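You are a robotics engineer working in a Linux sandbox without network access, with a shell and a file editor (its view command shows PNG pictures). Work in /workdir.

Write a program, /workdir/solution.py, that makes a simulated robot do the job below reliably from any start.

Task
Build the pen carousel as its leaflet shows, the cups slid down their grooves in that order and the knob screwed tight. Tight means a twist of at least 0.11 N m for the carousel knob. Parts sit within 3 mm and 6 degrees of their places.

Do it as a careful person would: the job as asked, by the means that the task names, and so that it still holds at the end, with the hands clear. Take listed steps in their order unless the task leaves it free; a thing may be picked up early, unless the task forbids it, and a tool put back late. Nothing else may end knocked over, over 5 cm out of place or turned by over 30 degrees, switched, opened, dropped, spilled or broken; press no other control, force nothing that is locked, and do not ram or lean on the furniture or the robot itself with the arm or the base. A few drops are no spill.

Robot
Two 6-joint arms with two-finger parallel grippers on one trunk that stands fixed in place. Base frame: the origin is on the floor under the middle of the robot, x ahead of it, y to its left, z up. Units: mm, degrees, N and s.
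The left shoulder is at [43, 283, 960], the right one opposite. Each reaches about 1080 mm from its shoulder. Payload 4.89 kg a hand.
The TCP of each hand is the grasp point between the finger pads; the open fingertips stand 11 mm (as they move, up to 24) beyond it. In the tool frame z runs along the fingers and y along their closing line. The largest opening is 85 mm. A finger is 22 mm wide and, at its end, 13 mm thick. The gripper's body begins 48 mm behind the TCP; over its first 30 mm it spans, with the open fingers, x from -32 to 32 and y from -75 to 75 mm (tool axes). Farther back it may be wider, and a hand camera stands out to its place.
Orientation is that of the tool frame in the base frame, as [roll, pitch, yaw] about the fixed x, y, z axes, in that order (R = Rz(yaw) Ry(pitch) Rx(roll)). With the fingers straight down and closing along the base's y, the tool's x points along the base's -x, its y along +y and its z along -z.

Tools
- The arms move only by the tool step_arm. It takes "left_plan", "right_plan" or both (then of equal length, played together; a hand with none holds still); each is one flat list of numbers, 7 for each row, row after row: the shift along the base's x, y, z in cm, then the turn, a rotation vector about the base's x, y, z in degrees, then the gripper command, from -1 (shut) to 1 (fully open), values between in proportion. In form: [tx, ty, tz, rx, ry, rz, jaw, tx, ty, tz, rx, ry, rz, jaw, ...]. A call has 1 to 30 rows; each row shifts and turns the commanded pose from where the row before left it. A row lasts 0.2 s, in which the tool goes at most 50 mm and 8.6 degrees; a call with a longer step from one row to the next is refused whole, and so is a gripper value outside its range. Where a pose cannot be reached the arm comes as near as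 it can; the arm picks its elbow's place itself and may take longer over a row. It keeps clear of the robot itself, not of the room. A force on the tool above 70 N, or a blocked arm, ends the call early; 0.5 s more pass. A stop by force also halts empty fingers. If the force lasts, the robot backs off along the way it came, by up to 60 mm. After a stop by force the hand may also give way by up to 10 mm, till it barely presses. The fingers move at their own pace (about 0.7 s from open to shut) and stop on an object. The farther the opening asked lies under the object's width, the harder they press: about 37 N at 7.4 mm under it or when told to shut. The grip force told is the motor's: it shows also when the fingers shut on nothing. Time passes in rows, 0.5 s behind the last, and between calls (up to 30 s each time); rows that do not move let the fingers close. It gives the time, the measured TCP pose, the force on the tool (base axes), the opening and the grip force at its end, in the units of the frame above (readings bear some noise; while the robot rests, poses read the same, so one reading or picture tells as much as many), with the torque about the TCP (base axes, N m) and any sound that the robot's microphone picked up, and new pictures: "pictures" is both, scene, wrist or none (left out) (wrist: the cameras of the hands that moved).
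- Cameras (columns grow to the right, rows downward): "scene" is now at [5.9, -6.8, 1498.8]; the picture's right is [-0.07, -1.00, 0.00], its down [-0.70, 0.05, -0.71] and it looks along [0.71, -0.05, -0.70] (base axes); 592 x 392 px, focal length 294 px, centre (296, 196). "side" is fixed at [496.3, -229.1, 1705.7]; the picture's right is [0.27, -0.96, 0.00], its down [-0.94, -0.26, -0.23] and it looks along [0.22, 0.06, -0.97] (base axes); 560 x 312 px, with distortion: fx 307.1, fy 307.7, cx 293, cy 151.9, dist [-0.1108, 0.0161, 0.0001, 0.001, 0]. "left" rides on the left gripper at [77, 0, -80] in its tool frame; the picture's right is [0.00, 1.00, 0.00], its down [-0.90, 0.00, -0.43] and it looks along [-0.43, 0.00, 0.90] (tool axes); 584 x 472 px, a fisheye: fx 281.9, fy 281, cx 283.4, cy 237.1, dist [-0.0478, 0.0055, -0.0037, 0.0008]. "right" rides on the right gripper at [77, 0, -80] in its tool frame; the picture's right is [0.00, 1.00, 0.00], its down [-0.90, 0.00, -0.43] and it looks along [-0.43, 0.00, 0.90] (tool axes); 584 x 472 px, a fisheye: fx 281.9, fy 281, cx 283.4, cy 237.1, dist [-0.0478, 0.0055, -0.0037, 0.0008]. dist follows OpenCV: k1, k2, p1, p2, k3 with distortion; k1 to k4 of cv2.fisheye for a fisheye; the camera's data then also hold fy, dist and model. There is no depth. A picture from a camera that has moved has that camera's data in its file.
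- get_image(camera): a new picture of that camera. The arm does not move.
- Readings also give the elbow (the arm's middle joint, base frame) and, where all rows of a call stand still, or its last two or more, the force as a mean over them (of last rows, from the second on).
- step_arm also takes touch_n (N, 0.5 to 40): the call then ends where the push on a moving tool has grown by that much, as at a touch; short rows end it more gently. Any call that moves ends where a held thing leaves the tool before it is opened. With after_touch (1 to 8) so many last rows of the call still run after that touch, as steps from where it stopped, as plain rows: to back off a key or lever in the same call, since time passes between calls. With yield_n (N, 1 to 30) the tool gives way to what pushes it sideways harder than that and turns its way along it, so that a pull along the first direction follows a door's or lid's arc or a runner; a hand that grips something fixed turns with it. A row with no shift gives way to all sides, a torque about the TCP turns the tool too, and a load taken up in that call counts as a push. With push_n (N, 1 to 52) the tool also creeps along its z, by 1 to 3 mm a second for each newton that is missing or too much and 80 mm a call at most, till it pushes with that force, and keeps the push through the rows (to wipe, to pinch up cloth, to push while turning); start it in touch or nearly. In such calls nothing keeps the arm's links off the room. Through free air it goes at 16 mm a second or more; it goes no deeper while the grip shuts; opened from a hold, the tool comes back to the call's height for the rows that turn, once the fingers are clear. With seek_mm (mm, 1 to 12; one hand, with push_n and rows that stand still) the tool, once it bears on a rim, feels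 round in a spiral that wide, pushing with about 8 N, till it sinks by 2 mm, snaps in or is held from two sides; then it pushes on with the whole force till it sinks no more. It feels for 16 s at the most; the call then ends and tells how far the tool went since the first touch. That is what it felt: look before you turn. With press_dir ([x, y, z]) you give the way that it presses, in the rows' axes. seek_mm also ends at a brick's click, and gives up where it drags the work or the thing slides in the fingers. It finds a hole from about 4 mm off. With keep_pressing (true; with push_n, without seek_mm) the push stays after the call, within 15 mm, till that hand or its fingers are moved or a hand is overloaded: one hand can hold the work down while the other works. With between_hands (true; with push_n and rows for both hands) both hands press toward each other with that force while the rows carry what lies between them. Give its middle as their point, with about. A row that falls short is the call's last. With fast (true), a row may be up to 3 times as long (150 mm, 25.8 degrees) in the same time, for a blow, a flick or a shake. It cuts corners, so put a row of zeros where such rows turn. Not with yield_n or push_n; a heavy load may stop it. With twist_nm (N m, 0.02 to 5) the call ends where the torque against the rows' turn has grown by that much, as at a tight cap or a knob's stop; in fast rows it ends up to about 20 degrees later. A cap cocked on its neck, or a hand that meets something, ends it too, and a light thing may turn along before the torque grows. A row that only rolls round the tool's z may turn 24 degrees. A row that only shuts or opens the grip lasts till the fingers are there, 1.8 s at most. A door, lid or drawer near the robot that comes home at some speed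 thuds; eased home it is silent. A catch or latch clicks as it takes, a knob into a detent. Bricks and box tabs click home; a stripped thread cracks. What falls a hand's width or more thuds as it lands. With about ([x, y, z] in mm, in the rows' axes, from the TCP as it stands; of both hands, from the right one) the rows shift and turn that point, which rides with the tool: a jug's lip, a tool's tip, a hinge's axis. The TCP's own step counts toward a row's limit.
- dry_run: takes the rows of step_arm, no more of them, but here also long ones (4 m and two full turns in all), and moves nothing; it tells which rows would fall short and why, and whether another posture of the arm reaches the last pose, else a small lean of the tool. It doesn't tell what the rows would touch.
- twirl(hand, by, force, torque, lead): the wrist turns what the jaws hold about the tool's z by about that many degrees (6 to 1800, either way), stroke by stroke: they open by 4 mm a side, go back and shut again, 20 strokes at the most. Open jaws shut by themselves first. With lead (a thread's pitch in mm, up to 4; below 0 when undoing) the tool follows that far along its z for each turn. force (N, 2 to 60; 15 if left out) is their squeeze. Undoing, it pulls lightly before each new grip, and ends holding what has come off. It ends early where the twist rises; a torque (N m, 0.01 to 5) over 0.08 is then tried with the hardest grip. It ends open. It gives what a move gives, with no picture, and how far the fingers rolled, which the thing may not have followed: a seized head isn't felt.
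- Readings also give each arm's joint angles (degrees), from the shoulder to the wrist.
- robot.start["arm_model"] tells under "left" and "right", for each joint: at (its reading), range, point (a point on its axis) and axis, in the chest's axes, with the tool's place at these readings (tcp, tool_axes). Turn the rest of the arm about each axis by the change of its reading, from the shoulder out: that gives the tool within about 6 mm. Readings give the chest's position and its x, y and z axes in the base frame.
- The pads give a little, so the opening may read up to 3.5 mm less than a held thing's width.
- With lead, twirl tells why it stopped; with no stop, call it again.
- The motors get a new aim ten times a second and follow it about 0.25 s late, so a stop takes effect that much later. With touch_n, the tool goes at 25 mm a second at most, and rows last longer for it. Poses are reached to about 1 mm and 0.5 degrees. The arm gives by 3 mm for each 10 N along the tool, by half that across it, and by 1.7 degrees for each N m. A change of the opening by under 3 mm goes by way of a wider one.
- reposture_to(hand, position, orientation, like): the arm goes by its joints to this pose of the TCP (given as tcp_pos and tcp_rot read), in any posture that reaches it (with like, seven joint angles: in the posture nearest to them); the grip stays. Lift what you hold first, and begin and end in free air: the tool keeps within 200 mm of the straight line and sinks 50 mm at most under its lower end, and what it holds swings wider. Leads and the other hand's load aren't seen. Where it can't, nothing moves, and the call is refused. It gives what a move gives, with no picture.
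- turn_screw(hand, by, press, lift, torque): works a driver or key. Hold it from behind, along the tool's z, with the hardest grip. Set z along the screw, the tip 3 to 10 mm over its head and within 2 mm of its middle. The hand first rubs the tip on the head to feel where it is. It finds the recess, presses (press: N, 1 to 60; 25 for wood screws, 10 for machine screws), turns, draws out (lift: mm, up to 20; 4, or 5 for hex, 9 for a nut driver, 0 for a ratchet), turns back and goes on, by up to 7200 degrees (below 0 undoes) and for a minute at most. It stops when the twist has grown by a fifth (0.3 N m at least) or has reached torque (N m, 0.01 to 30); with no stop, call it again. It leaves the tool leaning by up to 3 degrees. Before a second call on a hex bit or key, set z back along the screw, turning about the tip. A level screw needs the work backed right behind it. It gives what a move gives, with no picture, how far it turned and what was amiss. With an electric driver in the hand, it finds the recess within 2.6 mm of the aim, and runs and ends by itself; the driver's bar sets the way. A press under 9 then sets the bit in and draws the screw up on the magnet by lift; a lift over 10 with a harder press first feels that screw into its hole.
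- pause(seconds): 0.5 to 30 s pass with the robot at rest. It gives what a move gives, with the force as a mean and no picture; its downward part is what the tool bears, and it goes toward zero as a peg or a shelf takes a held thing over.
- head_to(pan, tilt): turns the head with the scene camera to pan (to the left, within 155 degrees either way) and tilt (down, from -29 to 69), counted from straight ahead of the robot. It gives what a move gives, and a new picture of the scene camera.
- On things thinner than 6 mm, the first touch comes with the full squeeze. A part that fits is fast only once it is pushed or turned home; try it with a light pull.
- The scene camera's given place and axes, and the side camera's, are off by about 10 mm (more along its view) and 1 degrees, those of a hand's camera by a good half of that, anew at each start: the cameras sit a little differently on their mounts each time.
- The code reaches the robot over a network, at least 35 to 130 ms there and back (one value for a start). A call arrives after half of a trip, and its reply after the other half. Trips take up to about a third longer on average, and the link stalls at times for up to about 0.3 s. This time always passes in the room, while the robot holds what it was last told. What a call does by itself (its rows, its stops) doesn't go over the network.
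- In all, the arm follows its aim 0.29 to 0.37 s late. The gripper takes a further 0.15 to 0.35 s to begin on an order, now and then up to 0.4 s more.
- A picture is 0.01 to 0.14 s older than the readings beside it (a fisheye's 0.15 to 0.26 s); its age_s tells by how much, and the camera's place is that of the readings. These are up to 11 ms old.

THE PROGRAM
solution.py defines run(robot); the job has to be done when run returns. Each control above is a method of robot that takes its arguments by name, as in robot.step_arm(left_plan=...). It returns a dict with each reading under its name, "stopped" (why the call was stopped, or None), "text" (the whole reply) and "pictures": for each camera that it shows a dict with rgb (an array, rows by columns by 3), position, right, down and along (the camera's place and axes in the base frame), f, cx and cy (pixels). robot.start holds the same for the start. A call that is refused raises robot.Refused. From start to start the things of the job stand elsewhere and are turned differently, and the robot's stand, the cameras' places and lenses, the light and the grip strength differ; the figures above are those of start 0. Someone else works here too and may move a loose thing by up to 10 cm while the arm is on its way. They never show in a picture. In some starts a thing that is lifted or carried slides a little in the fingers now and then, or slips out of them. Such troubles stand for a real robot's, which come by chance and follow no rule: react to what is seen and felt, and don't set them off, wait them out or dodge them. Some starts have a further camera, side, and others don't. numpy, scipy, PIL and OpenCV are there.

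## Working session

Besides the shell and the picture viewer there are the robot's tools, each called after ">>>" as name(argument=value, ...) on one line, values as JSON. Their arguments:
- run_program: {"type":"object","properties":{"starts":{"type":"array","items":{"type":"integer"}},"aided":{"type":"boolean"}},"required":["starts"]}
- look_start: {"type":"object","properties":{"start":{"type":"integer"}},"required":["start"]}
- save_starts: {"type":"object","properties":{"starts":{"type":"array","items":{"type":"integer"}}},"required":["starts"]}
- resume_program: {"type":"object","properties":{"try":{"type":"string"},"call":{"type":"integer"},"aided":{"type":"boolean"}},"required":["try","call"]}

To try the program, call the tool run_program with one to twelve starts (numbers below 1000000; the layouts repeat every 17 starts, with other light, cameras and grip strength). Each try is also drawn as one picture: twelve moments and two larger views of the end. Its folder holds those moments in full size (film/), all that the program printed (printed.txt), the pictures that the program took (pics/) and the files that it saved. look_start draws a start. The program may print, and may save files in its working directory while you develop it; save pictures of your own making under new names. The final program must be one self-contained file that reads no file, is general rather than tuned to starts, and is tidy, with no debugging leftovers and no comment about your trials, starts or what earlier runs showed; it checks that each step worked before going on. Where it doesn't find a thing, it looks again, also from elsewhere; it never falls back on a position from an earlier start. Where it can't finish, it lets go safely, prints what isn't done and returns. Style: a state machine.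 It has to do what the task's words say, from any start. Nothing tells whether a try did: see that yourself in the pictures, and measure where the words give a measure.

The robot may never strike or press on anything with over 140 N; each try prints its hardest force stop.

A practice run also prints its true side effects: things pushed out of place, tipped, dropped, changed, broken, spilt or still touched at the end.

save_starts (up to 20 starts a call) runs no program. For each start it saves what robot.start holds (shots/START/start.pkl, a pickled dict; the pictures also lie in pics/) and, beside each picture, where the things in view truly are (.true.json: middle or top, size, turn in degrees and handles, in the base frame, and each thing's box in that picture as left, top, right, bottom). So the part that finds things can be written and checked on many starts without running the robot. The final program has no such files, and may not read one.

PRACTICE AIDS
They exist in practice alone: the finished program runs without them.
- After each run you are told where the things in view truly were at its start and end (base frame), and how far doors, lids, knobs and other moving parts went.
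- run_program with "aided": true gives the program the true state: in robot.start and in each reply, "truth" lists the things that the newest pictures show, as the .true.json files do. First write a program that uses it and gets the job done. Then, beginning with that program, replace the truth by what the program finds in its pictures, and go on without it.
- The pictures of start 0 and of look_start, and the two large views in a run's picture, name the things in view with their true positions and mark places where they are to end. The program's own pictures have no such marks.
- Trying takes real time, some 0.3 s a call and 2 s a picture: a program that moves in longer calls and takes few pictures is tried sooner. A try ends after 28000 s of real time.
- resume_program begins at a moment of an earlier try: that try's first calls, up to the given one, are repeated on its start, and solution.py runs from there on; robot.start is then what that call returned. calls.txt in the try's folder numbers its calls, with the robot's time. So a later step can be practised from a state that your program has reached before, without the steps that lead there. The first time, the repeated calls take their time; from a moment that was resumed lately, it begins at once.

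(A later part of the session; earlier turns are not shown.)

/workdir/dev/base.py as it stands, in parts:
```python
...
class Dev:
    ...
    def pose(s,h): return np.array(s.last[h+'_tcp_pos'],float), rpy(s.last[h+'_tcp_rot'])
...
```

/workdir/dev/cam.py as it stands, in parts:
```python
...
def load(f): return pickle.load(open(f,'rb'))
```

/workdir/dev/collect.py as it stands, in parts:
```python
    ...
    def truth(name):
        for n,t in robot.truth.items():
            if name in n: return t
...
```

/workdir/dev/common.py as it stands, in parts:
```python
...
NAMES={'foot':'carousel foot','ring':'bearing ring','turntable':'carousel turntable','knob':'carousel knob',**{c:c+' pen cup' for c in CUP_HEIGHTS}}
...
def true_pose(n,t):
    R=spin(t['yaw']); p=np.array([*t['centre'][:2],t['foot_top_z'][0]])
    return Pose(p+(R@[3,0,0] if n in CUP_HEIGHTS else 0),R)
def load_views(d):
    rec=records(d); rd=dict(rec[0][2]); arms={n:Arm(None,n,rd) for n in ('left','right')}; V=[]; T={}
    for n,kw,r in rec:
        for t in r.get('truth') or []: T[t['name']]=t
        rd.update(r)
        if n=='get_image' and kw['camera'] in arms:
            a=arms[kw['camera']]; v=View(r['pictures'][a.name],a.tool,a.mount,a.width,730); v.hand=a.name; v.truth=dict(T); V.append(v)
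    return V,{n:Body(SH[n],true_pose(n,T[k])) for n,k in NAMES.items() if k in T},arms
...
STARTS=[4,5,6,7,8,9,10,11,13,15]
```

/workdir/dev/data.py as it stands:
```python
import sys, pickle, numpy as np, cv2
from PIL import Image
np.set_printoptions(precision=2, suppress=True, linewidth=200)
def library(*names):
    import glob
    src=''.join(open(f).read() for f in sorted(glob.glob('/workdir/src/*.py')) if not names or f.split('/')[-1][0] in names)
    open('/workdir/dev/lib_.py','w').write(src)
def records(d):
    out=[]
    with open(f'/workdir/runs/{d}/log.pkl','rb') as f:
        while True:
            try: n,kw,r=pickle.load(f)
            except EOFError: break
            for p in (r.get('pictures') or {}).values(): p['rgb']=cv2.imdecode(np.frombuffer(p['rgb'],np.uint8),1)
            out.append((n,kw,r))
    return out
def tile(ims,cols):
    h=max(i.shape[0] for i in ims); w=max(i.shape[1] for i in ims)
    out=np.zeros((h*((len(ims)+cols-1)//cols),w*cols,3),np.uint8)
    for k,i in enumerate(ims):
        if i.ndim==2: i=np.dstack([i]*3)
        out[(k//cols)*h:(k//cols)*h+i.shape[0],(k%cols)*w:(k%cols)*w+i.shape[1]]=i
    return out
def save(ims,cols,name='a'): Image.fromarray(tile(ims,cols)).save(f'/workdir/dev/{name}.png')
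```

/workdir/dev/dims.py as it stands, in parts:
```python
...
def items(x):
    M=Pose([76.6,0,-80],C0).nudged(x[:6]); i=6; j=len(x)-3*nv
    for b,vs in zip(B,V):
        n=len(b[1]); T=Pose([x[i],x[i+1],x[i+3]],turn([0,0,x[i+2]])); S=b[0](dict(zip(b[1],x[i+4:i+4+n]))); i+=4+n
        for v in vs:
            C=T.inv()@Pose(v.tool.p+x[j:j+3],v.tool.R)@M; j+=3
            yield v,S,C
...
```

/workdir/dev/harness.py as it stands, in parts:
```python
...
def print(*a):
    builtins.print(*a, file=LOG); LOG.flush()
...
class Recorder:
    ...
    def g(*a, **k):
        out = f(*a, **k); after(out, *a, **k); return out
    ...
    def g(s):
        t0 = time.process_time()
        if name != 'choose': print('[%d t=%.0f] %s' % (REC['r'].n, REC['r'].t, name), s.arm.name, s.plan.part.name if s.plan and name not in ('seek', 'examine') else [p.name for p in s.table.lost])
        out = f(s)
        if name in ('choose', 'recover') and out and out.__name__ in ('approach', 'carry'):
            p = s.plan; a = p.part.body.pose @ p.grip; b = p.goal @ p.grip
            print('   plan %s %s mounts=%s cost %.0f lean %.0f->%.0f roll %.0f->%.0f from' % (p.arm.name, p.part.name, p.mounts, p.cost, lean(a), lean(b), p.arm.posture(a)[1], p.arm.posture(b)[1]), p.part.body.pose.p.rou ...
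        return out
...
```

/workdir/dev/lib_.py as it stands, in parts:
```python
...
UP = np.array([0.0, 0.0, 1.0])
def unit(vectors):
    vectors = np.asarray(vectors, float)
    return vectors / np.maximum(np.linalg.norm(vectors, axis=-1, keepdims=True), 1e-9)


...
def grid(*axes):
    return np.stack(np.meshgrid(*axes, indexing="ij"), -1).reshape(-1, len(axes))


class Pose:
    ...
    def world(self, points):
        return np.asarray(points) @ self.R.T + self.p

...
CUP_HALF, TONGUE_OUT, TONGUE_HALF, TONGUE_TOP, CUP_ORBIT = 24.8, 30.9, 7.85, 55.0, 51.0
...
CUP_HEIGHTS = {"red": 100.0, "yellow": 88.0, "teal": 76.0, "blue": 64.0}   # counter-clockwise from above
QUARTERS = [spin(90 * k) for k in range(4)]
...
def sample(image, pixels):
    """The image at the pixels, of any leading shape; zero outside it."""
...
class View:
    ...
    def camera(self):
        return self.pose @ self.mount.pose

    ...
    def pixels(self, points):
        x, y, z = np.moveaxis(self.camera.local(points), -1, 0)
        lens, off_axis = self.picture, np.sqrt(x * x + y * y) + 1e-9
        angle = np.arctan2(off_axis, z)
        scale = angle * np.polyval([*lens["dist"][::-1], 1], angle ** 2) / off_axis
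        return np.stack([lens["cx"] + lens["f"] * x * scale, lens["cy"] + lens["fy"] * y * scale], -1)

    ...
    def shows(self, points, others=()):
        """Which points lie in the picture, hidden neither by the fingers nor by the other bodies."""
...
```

View /workdir/dev/a.png

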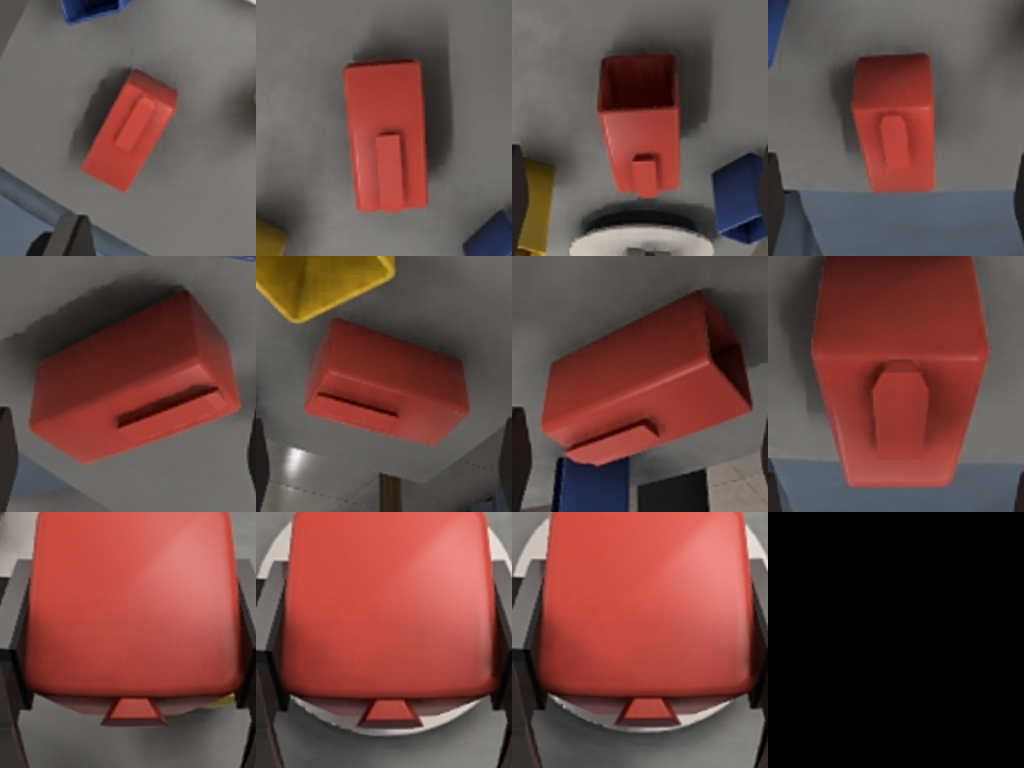

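```bash
cd /workdir/dev && cat > t_open.py <<'EOF'
from common import *
P=[];N=[]
def feats(v,pts,n,others):
    c=pts.mean(0); s=unit(v.camera.p-c)@n
    if s<0.3: return None
    sh=v.shows(pts,others)
    if sh.mean()<0.8: return None
    px=v.pixels(pts[sh]); g=np.linalg.norm(sample(v.grain,px),axis=1); b=sample(v.image,px).max(1)
    return g.mean(),(np.percentile(b,95)-np.percentile(b,5))/np.percentile(b,95),np.linalg.norm(v.camera.p-c),s
for s in STARTS[:7]:
    V,T,arms=load_views(f'015_start{s}'); M=pickle.load(open(f'mount{s}.pkl','rb'))
    for n,a in arms.items(): a.mount.pose=M[n]
    for c,h in CUP_HEIGHTS.items():
        b=T[c]; o=[x for x in T.values() if x is not b]
        for v in V:
            t=v.truth.get(NAMES[c])
            if not t or np.linalg.norm(true_pose(c,t).p-b.pose.p)>2: continue
            r=np.linspace(-19,19,12)
            f=feats(v,b.pose.world(grid(r,r,[h])),UP,o)
            if f: P.append((*f,h))
            for Q in QUARTERS[:2]+QUARTERS[3:]:
                f=feats(v,b.pose.world(grid([CUP_HALF+.5],r*.85,r+h/2)@Q.T),b.pose.R@Q[:,0],o)
                if f: N.append((*f,h))
P=np.array(P);N=np.array(N)
for lo,hi in((0,280),(280,380),(380,480),(480,900)):
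  for k in (0,1):
    p=P[(P[:,2]>lo)&(P[:,2]<hi),k]; n=N[(N[:,2]>lo)&(N[:,2]<hi),k]
    print(lo,k,len(p),len(n),'open',np.percentile(p,[0,5,25,50,75]),'flat',np.percentile(n,[25,50,75,95,100]) if len(n) else '')
EOF
OMP_NUM_THREADS=1 python3 t_open.py; cd ..; for s in 1 2; do echo == $s; grep -v "^   load\|^   track\|locate\|step_arm\|^\[" runs/017_start$s/trace.txt | cut -c1-170; done
```

```text
0 0 115 21 open [0.51 0.57 0.62 0.65 0.68] flat [0.15 0.22 0.37 0.41 0.42]
0 1 115 21 open [0.47 0.53 0.62 0.72 0.76] flat [0.16 0.18 0.24 0.33 0.34]
280 0 175 176 open [0.48 0.58 0.66 0.71 0.75] flat [0.25 0.32 0.44 0.54 0.63]
280 1 175 176 open [0.36 0.47 0.57 0.64 0.72] flat [0.17 0.23 0.29 0.43 0.48]
380 0 87 153 open [0.61 0.72 0.77 0.8  0.82] flat [0.28 0.37 0.48 0.56 0.64]
380 1 87 153 open [0.24 0.39 0.48 0.54 0.64] flat [0.2  0.25 0.32 0.42 0.48]
480 0 40 84 open [0.78 0.78 0.8  0.83 0.85] flat [0.37 0.46 0.58 0.63 0.7 ]
480 1 40 84 open [0.24 0.32 0.39 0.49 0.57] flat [0.21 0.26 0.31 0.41 0.43]
== 1
   table 729.8514573784221 [array([ 78.  ,  -7.78, -80.86]), array([ 78.82,  -0.84, -78.26])]
   plan right ring mounts=True cost 19 lean 0->0 roll 51->115 from [617. -29. 730.] to [753. -27. 746.] cpu 1.7
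   seated ring True [0.73 0.94] [0.22 0.21 0.3  0.18 0.18 0.  ]
The ring is in its place.
   plan left turntable mounts=True cost 29 lean 0->0 roll -95->-38 from [833. 172. 730.] to [753. -27. 755.] cpu 1.8
carry: stopped in row 7 (left hand): the held thing left the tool; the commanded pose is now the measured one
   seated turntable False [0.31 0.02] [-0.82  0.32 -0.22 -1.07 -2.69  0.12]
   plan left turntable mounts=True cost 26 lean 0->0 roll 34->82 from [831. 172. 730.] to [753. -26. 755.] cpu 1.3
carry: stopped in row 7 (left hand): the held thing left the tool; the commanded pose is now the measured one
   seated turntable False [0.18 0.01] [ 0.34 -0.04 -2.68  0.73 -0.16 -3.14]
   plan left turntable mounts=True cost 26 lean 0->0 roll 7->-53 from [828. 173. 730.] to [753. -26. 755.] cpu 2.2
carry: stopped in row 7 (left hand): the held thing left the tool; the commanded pose is now the measured one
   seated turntable False [0.21 0.02] [-0.1   0.02  2.76 -0.39  0.19  0.95]
   plan left turntable mounts=True cost 26 lean 0->0 roll -65->-53 from [830. 173. 730.] to [753. -26. 755.] cpu 2.1
   seated turntable False [0.36 0.57] [ 2.77 -0.85  5.49 -0.33 -0.54 -5.18]
   plan left turntable mounts=True cost 26 lean 0->0 roll -23->-98 from [753. -27. 756.] to [746. -23. 755.] cpu 3.1
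   seated turntable False [0.37 0.77] [ 2.63 -2.91  3.9  -0.94 -1.04  1.75]
   plan left turntable mounts=True cost 26 lean 0->0 roll -53->97 from [753. -26. 756.] to [750. -20. 754.] cpu 2.5
   seated turntable False [0.37 0.6 ] [ 3.62  0.48  4.03  0.58 -0.78 -1.97]
   plan left turntable mounts=True cost 26 lean 0->0 roll 51->7 from [753. -27. 756.] to [747. -30. 755.] cpu 2.4
   seated turntable False [0.48 0.71] [ 1.83 -4.62  1.79 -1.47 -0.21 -4.23]
   plan left turntable mounts=True cost 26 lean 0->0 roll -69->-84 from [753. -26. 756.] to [751. -20. 755.] cpu 2.1
   seated turntable True [0.74 0.78] [-0.44 -0.99  1.18 -0.1   0.01 -0.72]
The turntable is in its place.
   plan right red cup mounts=True cost 14 lean 0->0 roll 116->64 from [ 660. -268.  730.] to [756.  25. 759.] cpu 0.1
   seated red cup True [0.86 0.76] [ 0.23  0.33 -0.27  0.01  0.29  0.14]
The red cup is in its place.
   plan right yellow cup mounts=True cost 30 lean 0->0 roll 98->158 from [ 638. -176.  729.] to [702. -26. 760.] cpu 0.2
   seated yellow cup True [0.84 0.77] [-0.61  0.16  0.12  0.02  0.23  0.27]
The yellow cup is in its place.
   plan right teal cup mounts=True cost 31 lean 0->0 roll 165->-108 from [ 801. -166.  730.] to [752. -78. 760.] cpu 0.1
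   seated teal cup True [0.82 0.67] [-0.06 -0.56  0.11  0.09  0.28  0.35]
The teal cup is in its place.
   plan right blue cup mounts=True cost 72 lean 12->12 roll 4->161 from [ 889. -336.  729.] to [805. -29. 760.] cpu 0.2
   seated blue cup True [0.85 0.8 ] [-0.53  0.58 -0.43 -0.15  0.1   1.67]
The blue cup is in its place.
   plan right knob mounts=True cost 20 lean 0->0 roll 117->-8 from [694. 158. 730.] to [754. -27. 869.] cpu 1.4
   # 383 ['fingers rolled: 720.0']
   # 383 twirl   [753.2, -26.4, 904.0] F [-1.0, -0.5, -0.2] M [-0.02, 0.03, 0.0] 
   # 387 ['fingers rolled: 720.0']
   # 387 twirl   [753.4, -26.6, 897.8] F [0.1, 0.1, -0.1] M [0.0, -0.01, -0.01] 
   # 390 ['fingers rolled: 720.0']
   # 390 twirl   [754.0, -26.1, 895.8] F [-0.3, 0.1, -0.4] M [-0.02, -0.02, -0.03] 
   # 397 ['fingers rolled: 146.0']
   # 397 twirl  STOP [753.4, -26.5, 895.3] F [0.1, 0.7, 0.2] M [0.01, 0.01, -0.01] 
The carousel is built and its knob is tight.
END t=915 calls 401 cpu 85
== 2
   table 729.5994400597799 [array([ 79.85,   0.5 , -75.87]), array([ 73.86,   6.35, -73.25])]
   plan right ring mounts=True cost 19 lean 0->0 roll 54->116 from [ 767. -205.  730.] to [757. -63. 746.] cpu 0.9
   seated ring True [0.71 0.94] [ 0.05 -0.08 -0.81  0.29 -0.11 -0.01]
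The ring is in its place.
   plan left turntable mounts=True cost 31 lean 0->0 roll 59->-6 from [821. 136. 730.] to [757. -63. 754.] cpu 2.0
   plan left turntable mounts=True cost 27 lean 0->0 roll 23->39 from [757. -63. 755.] to [757. -62. 754.] cpu 3.2
   plan left turntable mounts=True cost 27 lean 0->0 roll 99->54 from [757. -63. 755.] to [757. -63. 754.] cpu 3.3
   seated turntable True [0.8  0.62] [ 0.09  0.13  0.98  0.04 -0.07 -0.61]
The turntable is in its place.
   plan right red cup mounts=False cost 30 lean 0->0 roll -103->90 from [ 665. -270.  730.] to [ 723. -284.  730.] cpu 1.5
take: the fingers met something above the red cup
   seated red cup False [0. 0.] [0. 0. 0. 0. 0. 0.]
   plan right red cup mounts=False cost 26 lean 0->0 roll -103->90 from [ 666. -270.  730.] to [ 723. -284.  730.] cpu 1.0
   seated red cup False [0.25 0.  ] [-0.15  0.    1.46  0.01  0.04 -1.28]
   plan right red cup mounts=True cost 11 lean 0->0 roll -0->67 from [ 724. -285.  730.] to [758. -12. 759.] cpu 0.1
   seated red cup True [0.84 0.69] [-0.56  0.    0.41 -0.14  0.38  0.55]
The red cup is in its place.
   plan right yellow cup mounts=True cost 30 lean 0->0 roll -103->158 from [ 644. -193.  730.] to [706. -61. 759.] cpu 0.2
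   seated yellow cup True [0.82 0.77] [-0.71  0.32 -0.25  0.18  0.05 -0.14]
The yellow cup is in its place.
   plan right teal cup mounts=True cost 27 lean 0->0 roll -119->-106 from [ 909. -138.  730.] to [ 756. -115.  760.] cpu 0.1
   seated teal cup True [0.82 0.71] [ 0.19 -0.77  0.08  0.21  0.64  1.41]
The teal cup is in its place.
   plan right blue cup mounts=True cost 41 lean 12->12 roll 11->-18 from [ 837. -301.  730.] to [808. -67. 760.] cpu 0.1
   seated blue cup True [0.77 0.77] [-0.11 -0.2  -0.17 -0.02 -0.09  0.2 ]
The blue cup is in its place.
   plan right knob mounts=True cost 20 lean 0->0 roll -13->39 from [682.  63. 730.] to [758. -62. 869.] cpu 0.8
   # 327 ['fingers rolled: 720.0']
   # 327 twirl   [757.1, -62.8, 900.4] F [-0.2, 0.1, 0.1] M [0.01, 0.0, 0.01] 
   # 332 ['fingers rolled: 720.0']
   # 332 twirl   [757.0, -63.2, 898.0] F [0.5, 0.4, -0.7] M [0.0, -0.01, -0.06] 
   # 335 ['fingers rolled: 720.0']
   # 335 twirl   [757.2, -63.1, 896.3] F [-0.4, 0.2, 0.3] M [0.05, -0.01, -0.03] 
   # 338 ['fingers rolled: 113.0']
   # 338 twirl  STOP [757.2, -62.9, 895.8] F [0.0, 0.7, 0.5] M [0.03, -0.03, -0.01] 
The carousel is built and its knob is tight.
END t=730 calls 342 cpu 65
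```

```bash
cd /workdir && awk '/The ring is in/,/seated turntable False .0.36/' runs/017_start1/trace.txt | cut -c1-170 | grep -v "^\[" | sed -n '1,14p;30,70p'; echo; echo ======; awk '/slide left turntable/,/The turntable is in/' runs/017_start2/trace.txt | cut -c1-170 | head -14;  grep -B6 -A1 "fingers met" runs/017_start2/trace.txt | cut -c1-170
```

```text
The ring is in its place.
   plan left turntable mounts=True cost 29 lean 0->0 roll -95->-38 from [833. 172. 730.] to [753. -27. 755.] cpu 1.8
   track turntable True [0.74 0.83] [832.56 171.37 730.31] ERR [-0.5 -0.6  0.3] yaw 0.3 tilt 0.0/0 
   # 76 step_arm 5  [833.6, 171.7, 829.0] F [-0.4, 0.4, 0.5] M [0.0, -0.01, 0.0] 
carry: stopped in row 7 (left hand): the held thing left the tool; the commanded pose is now the measured one
   track foot True [0.55 0.85] [753.34 -25.87 729.86] ERR [0.4 1.2 0.4] yaw 0.0 tilt 0.0/0 
   seated turntable False [0.31 0.02] [-0.82  0.32 -0.22 -1.07 -2.69  0.12]
   track turntable False [0.01 0.55] [831.12 171.95 860.31] ERR [  0.3   0.9 130.3] yaw 6.3 tilt 0.2/0 
   locate turntable True [831.12 171.5  729.91] tilt 0 ERR [ 0.1  0.5 -0.1] yaw 0.2 tilt 0.0/0 
   plan left turntable mounts=True cost 26 lean 0->0 roll 34->82 from [831. 172. 730.] to [753. -26. 755.] cpu 1.3
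   track turntable True [0.72 0.78] [831.17 171.34 730.35] ERR [0.2 0.4 0.3] yaw -0.2 tilt 0.1/0 
   # 89 step_arm 5  [831.3, 171.7, 829.2] F [0.8, 0.0, 0.1] M [0.01, 0.0, 0.02] 
carry: stopped in row 7 (left hand): the held thing left the tool; the commanded pose is now the measured one
   track foot True [0.61 0.91] [753.51 -26.24 729.93] ERR [0.5 1.  0.4] yaw 0.0 tilt 0.2/0 
   track foot True [0.8  0.73] [753.25 -26.2  730.04] ERR [0.1 0.6 0.5] yaw 0.0 tilt 0.2/0 
   load True [0.78 0.53] at [ 0.31  0.18 98.16] step [ 0.02 -0.11 -0.05  0.01  0.03 -0.1 ] w 21.5 ERR [0.5 0.6 1. ] yaw -0.3 tilt 0.2/0
   track foot True [0.8  0.73] [753.26 -26.2  730.04] ERR [0.1 0.6 0.5] yaw 0.0 tilt 0.2/0 
   # 124 step_arm 2.5  [752.4, -27.7, 971.7] F [-0.9, -0.1, -1.4] M [0.0, -0.01, -0.02] depth 7.3
   # 125 step_arm 8  [753.3, -27.5, 855.1] F [0.3, 0.3, -1.7] M [-0.01, -0.01, -0.02] depth 123.9
   # 126 step_arm 8  [753.1, -27.5, 853.8] F [-0.2, -0.2, 2.5] M [0.0, 0.08, 0.04] depth 125.2
   track foot True [0.54 0.02] [746.39 -23.33 729.93] ERR [-6.5  3.7  0.4] yaw 0.0 tilt 0.1/0 
   seated turntable False [0.36 0.57] [ 2.77 -0.85  5.49 -0.33 -0.54 -5.18]

======
[95 t=172] slide left turntable
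   # 96 step_arm 8  [756.6, -62.8, 854.6] F [0.6, 0.2, -1.8] M [-0.01, 0.01, 0.02] depth 125.3
   # 97 step_arm 8  [757.5, -63.1, 854.6] F [-1.9, 0.4, 4.7] M [0.08, 0.07, 0.0] depth 125.3
[99 t=183] seek left ['turntable']
   track foot False [0.4  0.22] [756.91 -62.22 729.57] ERR [-0.   1.   0.1] yaw 0.0 tilt 0.2/0 
   track turntable True [0.76 0.56] [757.48 -62.79 755.45] ERR [0.6 0.2 0.5] yaw -0.4 tilt 0.1/0 
   plan left turntable mounts=True cost 27 lean 0->0 roll 23->39 from [757. -63. 755.] to [757. -62. 754.] cpu 3.2
[101 t=184] approach left turntable
   track turntable True [0.82 0.64] [757.24 -62.9  755.43] ERR [0.3 0.1 0.4] yaw -0.2 tilt 0.1/0 
[106 t=192] take left turntable
   # 107 step_arm 5  [756.6, -62.6, 854.2] F [1.1, 1.0, 0.0] M [-0.01, 0.02, 0.03] 
[109 t=197] carry left turntable
   load True [0.79 0.53] at [ 0.11  0.66 98.88] step [-0.04 -0.3  -0.11 -0.19  0.08 -0.24] w 21.6 ERR [0.  0.2 0.8] yaw 0.1 tilt 0.3/0
   track foot True [0.65 0.86] [757.38 -62.85 729.61] ERR [0.4 0.5 0.1] yaw 0.0 tilt 0.2/0 
The turntable is in its place.
   plan right red cup mounts=False cost 30 lean 0->0 roll -103->90 from [ 665. -270.  730.] to [ 723. -284.  730.] cpu 1.5
[156 t=274] approach left red cup
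   track red cup True [0.86 0.84] [ 666.07 -269.51  730.33] ERR [0.  0.8 0.3] yaw -0.2 tilt 0.1/0 [ 1.35 -2.11 -0.96 -0.45]
[163 t=289] take right red cup
   # 164 step_arm 5  [665.5, -268.0, 827.7] F [0.2, 0.4, -0.3] M [0.0, 0.03, -0.05] 
take: the fingers met something above the red cup
[164 t=292] recover right red cup
```

```bash
cd /workdir/dev && cat > calls.py <<'EOF'
from data import *
rec=records(sys.argv[1]); h=sys.argv[2]
for i in range(int(sys.argv[3]),int(sys.argv[4])+1):
    n,kw,r=rec[i]
    pl=np.array(kw.get(h+'_plan',[])).reshape(-1,7)
    print(i,n,len(pl),(pl[:,:6].sum(0)*[10,10,10,1,1,1]).round(1) if len(pl) else '',{k:v for k,v in kw.items() if 'plan' not in k},r.get('time'),r.get(h+'_tcp_pos'),r.get(h+'_wrist_force'),r.get(h+'_gripper_width'),r.get(h+'_grip_force'),(r.get('stopped') or '')[:70])
EOF
grep "^\[.*turntable" ../runs/017_start1/trace.txt | head -12; python3 calls.py 017_start1 left 76 90
```

```text
[0 t=0] survey left ['foot', 'ring', 'turntable', 'red cup', 'yellow cup', 'teal cup', 'blue cup', 'knob']
[68 t=131] approach right turntable
[75 t=147] take left turntable
[79 t=154] carry left turntable
[80 t=156] recover left turntable
[82 t=159] seek left ['turntable']
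[84 t=160] approach left turntable
[88 t=170] take left turntable
[90 t=174] carry left turntable
[91 t=177] recover left turntable
[93 t=180] seek left ['turntable']
[95 t=181] approach left turntable
76 step_arm 8 [  1.2  -0.2 -57.4  -0.   -0.    0.1] {'touch_n': 5} 150.6 [833.6, 171.7, 829.0] [-0.4, 0.4, 0.5] 38.5 0.0 
77 step_arm 1 [-1.1 -0.3  0.  -0.1 -0.1  0.1] {} 151.6 [833.3, 170.5, 829.0] [-0.4, -0.2, 0.4] 38.5 0.0 
78 step_arm 1 [-0.8  0.9  0.  -0.1 -0.1 -0.4] {} 152.6 [832.4, 171.7, 829.0] [-0.7, -0.1, 0.3] 38.5 0.1 
79 step_arm 1 [0. 0. 0. 0. 0. 0.] {} 153.9 [832.4, 171.7, 829.1] [-0.3, 0.8, 0.1] 21.6 25.2 
80 step_arm 7 [  0.    0.  170.5   0.    0.    0. ] {} 156.4 [831.3, 172.2, 959.1] [1.7, 1.3, -0.5] 0.0 17.6 stopped in row 7 (left hand): the held thing left the tool; the comman
81 step_arm 1 [0. 0. 0. 0. 0. 0.] {} 157.8 [830.8, 172.1, 959.0] [-0.3, 0.7, -0.8] 38.8 0.0 
82 step_arm 3 [ 0.  0. 60.  0.  0.  0.] {} 159.2 [830.6, 172.1, 1018.5] [-0.1, 0.3, -0.3] 38.8 0.1 
83 pause 0  {'seconds': 0.5} 160.2 [830.6, 172.1, 1018.6] [0.0, 0.4, 0.3] 38.8 0.1 
84 get_image 0  {'camera': 'left'} None None None None None 
85 step_arm 17 [  0.6  -0.6   0.   -0.3   0.1 129. ] {} 166.8 [830.6, 171.9, 1018.0] [0.0, -0.3, -0.2] 38.8 0.0 
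86 step_arm 4 [   0.     0.  -131.7    0.     0.     0. ] {} 168.3 [830.9, 171.6, 887.0] [0.9, -0.6, 0.3] 38.8 0.0 
87 pause 0  {'seconds': 0.5} 169.6 [830.8, 171.7, 886.8] [0.0, -0.7, 0.6] 38.8 0.0 
88 get_image 0  {'camera': 'left'} None None None None None 
89 step_arm 8 [  0.4  -0.2 -57.8  -0.3  -0.2  -0.2] {'touch_n': 5} 172.9 [831.3, 171.7, 829.2] [0.8, 0.0, 0.1] 38.8 0.1 
90 step_arm 1 [0. 0. 0. 0. 0. 0.] {} 174.3 [831.2, 171.6, 829.0] [0.2, 0.4, -0.4] 21.6 24.6 
```

```bash
cd /workdir/dev && python3 calls.py 017_start2 right 158 166;  python3 calls.py 017_start2 right 320 338; grep -A9 "mate right knob" ../runs/017_start*/trace.txt | cut -c1-190 | grep "depth\|knob"; grep -h "track knob" ../runs/017_start*/trace.txt | cut -c1-150
```

```text
158 step_arm 0  {} 281.3 [481.9, -517.5, 1083.3] [-0.1, -0.8, -0.1] 59.3 0.0 
159 step_arm 13 [ 183.5  247.4    0.    -0.1    0.3 -101. ] {} 284.6 [665.5, -270.4, 1083.5] [0.2, 0.3, -1.3] 59.3 0.1 
160 step_arm 5 [   0.     0.  -208.6    0.     0.     0. ] {} 286.4 [666.4, -272.7, 871.5] [-0.2, -0.5, -0.3] 59.3 0.2 
161 step_arm 1 [0. 0. 0. 0. 0. 0.] {} 287.6 [666.4, -272.8, 871.4] [0.4, 0.1, -0.1] 67.1 0.1 
162 pause 0  {'seconds': 0.5} 288.7 [666.4, -272.8, 871.4] [0.5, 0.0, -0.3] 67.1 0.0 
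163 get_image 0  {'camera': 'right'} None None None None None 
164 step_arm 6 [ -0.3   3.1 -47.6   0.3  -0.1  -0.3] {'touch_n': 5} 291.6 [665.5, -268.0, 827.7] [0.2, 0.4, -0.3] 67.1 0.0 
165 step_arm 1 [0. 0. 0. 0. 0. 0.] {} 292.9 [665.5, -268.2, 827.7] [-0.1, -0.1, 0.2] 83.7 0.0 
166 step_arm 5 [  0.    0.  106.9   0.    0.    0. ] {} 294.6 [662.1, -267.6, 934.8] [-0.2, -0.2, 0.4] 83.7 0.1 
320 step_arm 2 [  0.4   1.4 -12.7  -0.1   0.   -0.1] {} 530.7 [756.4, -63.9, 917.9] [-0.2, 0.9, -0.3] 31.9 33.6 
321 pause 0  {'seconds': 0.5} 531.7 [756.3, -64.0, 918.3] [-0.2, -0.1, 0.2] 31.9 33.7 
322 get_image 0  {'camera': 'right'} None None None None None 
323 step_arm 1 [-0.   0.2 -3.9 -0.1 -0.3 -0.1] {} 533.0 [757.0, -64.5, 914.3] [0.0, -0.1, 0.6] 31.9 33.9 
324 step_arm 1 [-0.7  0.7  0.1 -0.1 -0.3 -0.1] {} 533.9 [756.1, -62.9, 914.1] [0.7, 0.3, -0.9] 31.9 34.1 
325 step_arm 1 [ 0.2 -0.9  0.3 -0.1  0.3 -0.1] {} 534.8 [756.1, -64.1, 914.4] [0.2, 0.1, 0.1] 31.9 33.4 
326 step_arm 19 [  0.   0. -11.   0.   0.   0.] {'touch_n': 2.5} 538.8 [757.1, -63.4, 905.0] [-0.9, 0.1, -0.4] 31.9 34.2 stopped in row 17 (right hand): the force on the tool changed by as mu
327 twirl 0  {'hand': 'right', 'by': 720, 'force': 15, 'torque': 0.2, 'lead': 1.25} 584.1 [757.1, -62.8, 900.4] [-0.2, 0.1, 0.1] 47.6 0.1 
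328 pause 0  {'seconds': 0.5} 585.2 [757.2, -62.8, 900.3] [0.1, 0.0, 0.3] 47.6 0.0 
329 get_image 0  {'camera': 'right'} None None None None None 
330 step_arm 1 [ 0.1 -0.7  0.3  0.3  0.2  0. ] {} 587.0 [757.0, -62.8, 900.7] [0.0, -0.9, 0.6] 48.9 0.1 
331 step_arm 1 [ 0.3 -0.7 -0.1  0.2  0.1 -0.1] {} 587.9 [757.3, -63.7, 900.6] [0.4, 0.5, 0.3] 48.9 0.1 
332 twirl 0  {'hand': 'right', 'by': 720, 'force': 15, 'torque': 0.2, 'lead': 1.25} 641.7 [757.0, -63.2, 898.0] [0.5, 0.4, -0.7] 47.5 0.1 
333 pause 0  {'seconds': 0.5} 642.8 [757.0, -63.2, 898.1] [0.2, -0.2, -1.0] 47.5 0.0 
334 get_image 0  {'camera': 'right'} None None None None None 
335 twirl 0  {'hand': 'right', 'by': 720, 'force': 15, 'torque': 0.2, 'lead': 1.25} 696.9 [757.2, -63.1, 896.3] [-0.4, 0.2, 0.3] 47.5 0.0 
336 pause 0  {'seconds': 0.5} 698.0 [757.1, -63.1, 896.2] [0.2, 0.1, 0.7] 47.5 0.0 
337 get_image 0  {'camera': 'right'} None None None None None 
338 twirl 0  {'hand': 'right', 'by': 720, 'force': 15, 'torque': 0.2, 'lead': 1.25} 723.8 [757.2, -62.9, 895.8] [0.0, 0.7, 0.5] 47.2 0.0 the twist at the wrist rose to the torque asked for
../runs/017_start0/trace.txt:[308 t=528] mate right knob
../runs/017_start0/trace.txt-   # 316 step_arm 2.5 STOP [734.8, -95.7, 906.8] F [-0.2, 0.5, 1.3] M [0.02, 0.01, 0.02] depth 2.3
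../runs/017_start0/trace.txt-[316 t=539] screw right knob
../runs/017_start0/trace.txt-   track knob True [0.67 0.85] [734.52 -96.68 872.93] ERR [ 0.5 -0.8 -0.4] yaw 0.0 tilt 0.7/0 
../runs/017_start1/trace.txt:[375 t=692] mate right knob
../runs/017_start1/trace.txt-   # 382 step_arm 2.5 STOP [753.0, -27.2, 905.5] F [0.1, 1.0, -0.9] M [0.03, -0.04, -0.01] depth 3.6
../runs/017_start1/trace.txt-[382 t=703] screw right knob
../runs/017_start1/trace.txt-   track knob True [0.68 0.82] [753.21 -26.48 873.21] ERR [ 0.4  0.6 -0.1] yaw 0.0 tilt 0.9/0 
../runs/017_start2/trace.txt:[317 t=527] mate right knob
../runs/017_start2/trace.txt-   # 326 step_arm 2.5 STOP [757.1, -63.4, 905.0] F [-0.9, 0.1, -0.4] M [-0.01, 0.02, 0.01] depth 4.1
../runs/017_start2/trace.txt-[326 t=539] screw right knob
../runs/017_start2/trace.txt-   track knob True [0.6  0.72] [757.27 -63.45 872.65] ERR [ 0.2 -0.5 -0.6] yaw 0.0 tilt 0.4/0 
   track knob True [0.74 0.75] [654.29 198.86 730.15] ERR [ 0.3 -0.1 -0.1] yaw 0.0 tilt 0.0/0 
   track knob True [0.67 0.85] [734.52 -96.68 872.93] ERR [ 0.5 -0.8 -0.4] yaw 0.0 tilt 0.7/0 
   track knob True [0.65 0.82] [734.77 -96.5  870.65] ERR [ 0.7 -0.7  0.4] yaw 0.0 tilt 1.0/0 
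   track knob True [0.66 0.83] [734.68 -96.68 867.9 ] ERR [ 0.6 -0.9 -0.4] yaw 0.0 tilt 1.0/0 
   track knob True [0.69 0.5 ] [734.15 -95.49 868.15] ERR [ 0.3  0.5 -0.2] yaw 0.0 tilt 0.5/0 
   track knob True [0.72 0.92] [694.17 158.04 729.74] ERR [-0.8  0.  -0.6] yaw 0.0 tilt 0.0/0 
   track knob True [0.68 0.82] [753.21 -26.48 873.21] ERR [ 0.4  0.6 -0.1] yaw 0.0 tilt 0.9/0 
   track knob True [0.68 0.85] [753.12 -26.48 870.74] ERR [ 0.4  0.6 -0.6] yaw 0.0 tilt 1.3/0 
   track knob True [0.66 0.82] [753.22 -26.33 868.06] ERR [ 0.5  0.8 -0.2] yaw 0.0 tilt 1.5/0 
   track knob True [0.67 0.69] [753.18 -26.23 867.47] ERR [ 0.4  0.9 -0.8] yaw 0.0 tilt 1.3/0 
   track knob True [0.77 0.75] [682.14  63.19 729.42] ERR [ 0.1  0.2 -0.9] yaw 0.0 tilt 0.0/0 
   track knob True [0.6  0.72] [757.27 -63.45 872.65] ERR [ 0.2 -0.5 -0.6] yaw 0.0 tilt 0.4/0 
   track knob True [0.59 0.71] [757.46 -63.42 870.26] ERR [ 0.3 -0.5 -1. ] yaw 0.0 tilt 0.7/0 
   track knob True [0.65 0.74] [757.6  -63.1  867.85] ERR [ 0.4 -0.2 -0.5] yaw 0.0 tilt 1.0/0 
   track knob True [0.65 0.82] [757.67 -62.69 867.37] ERR [ 0.7  0.3 -0.9] yaw 0.0 tilt 0.3/0 
```

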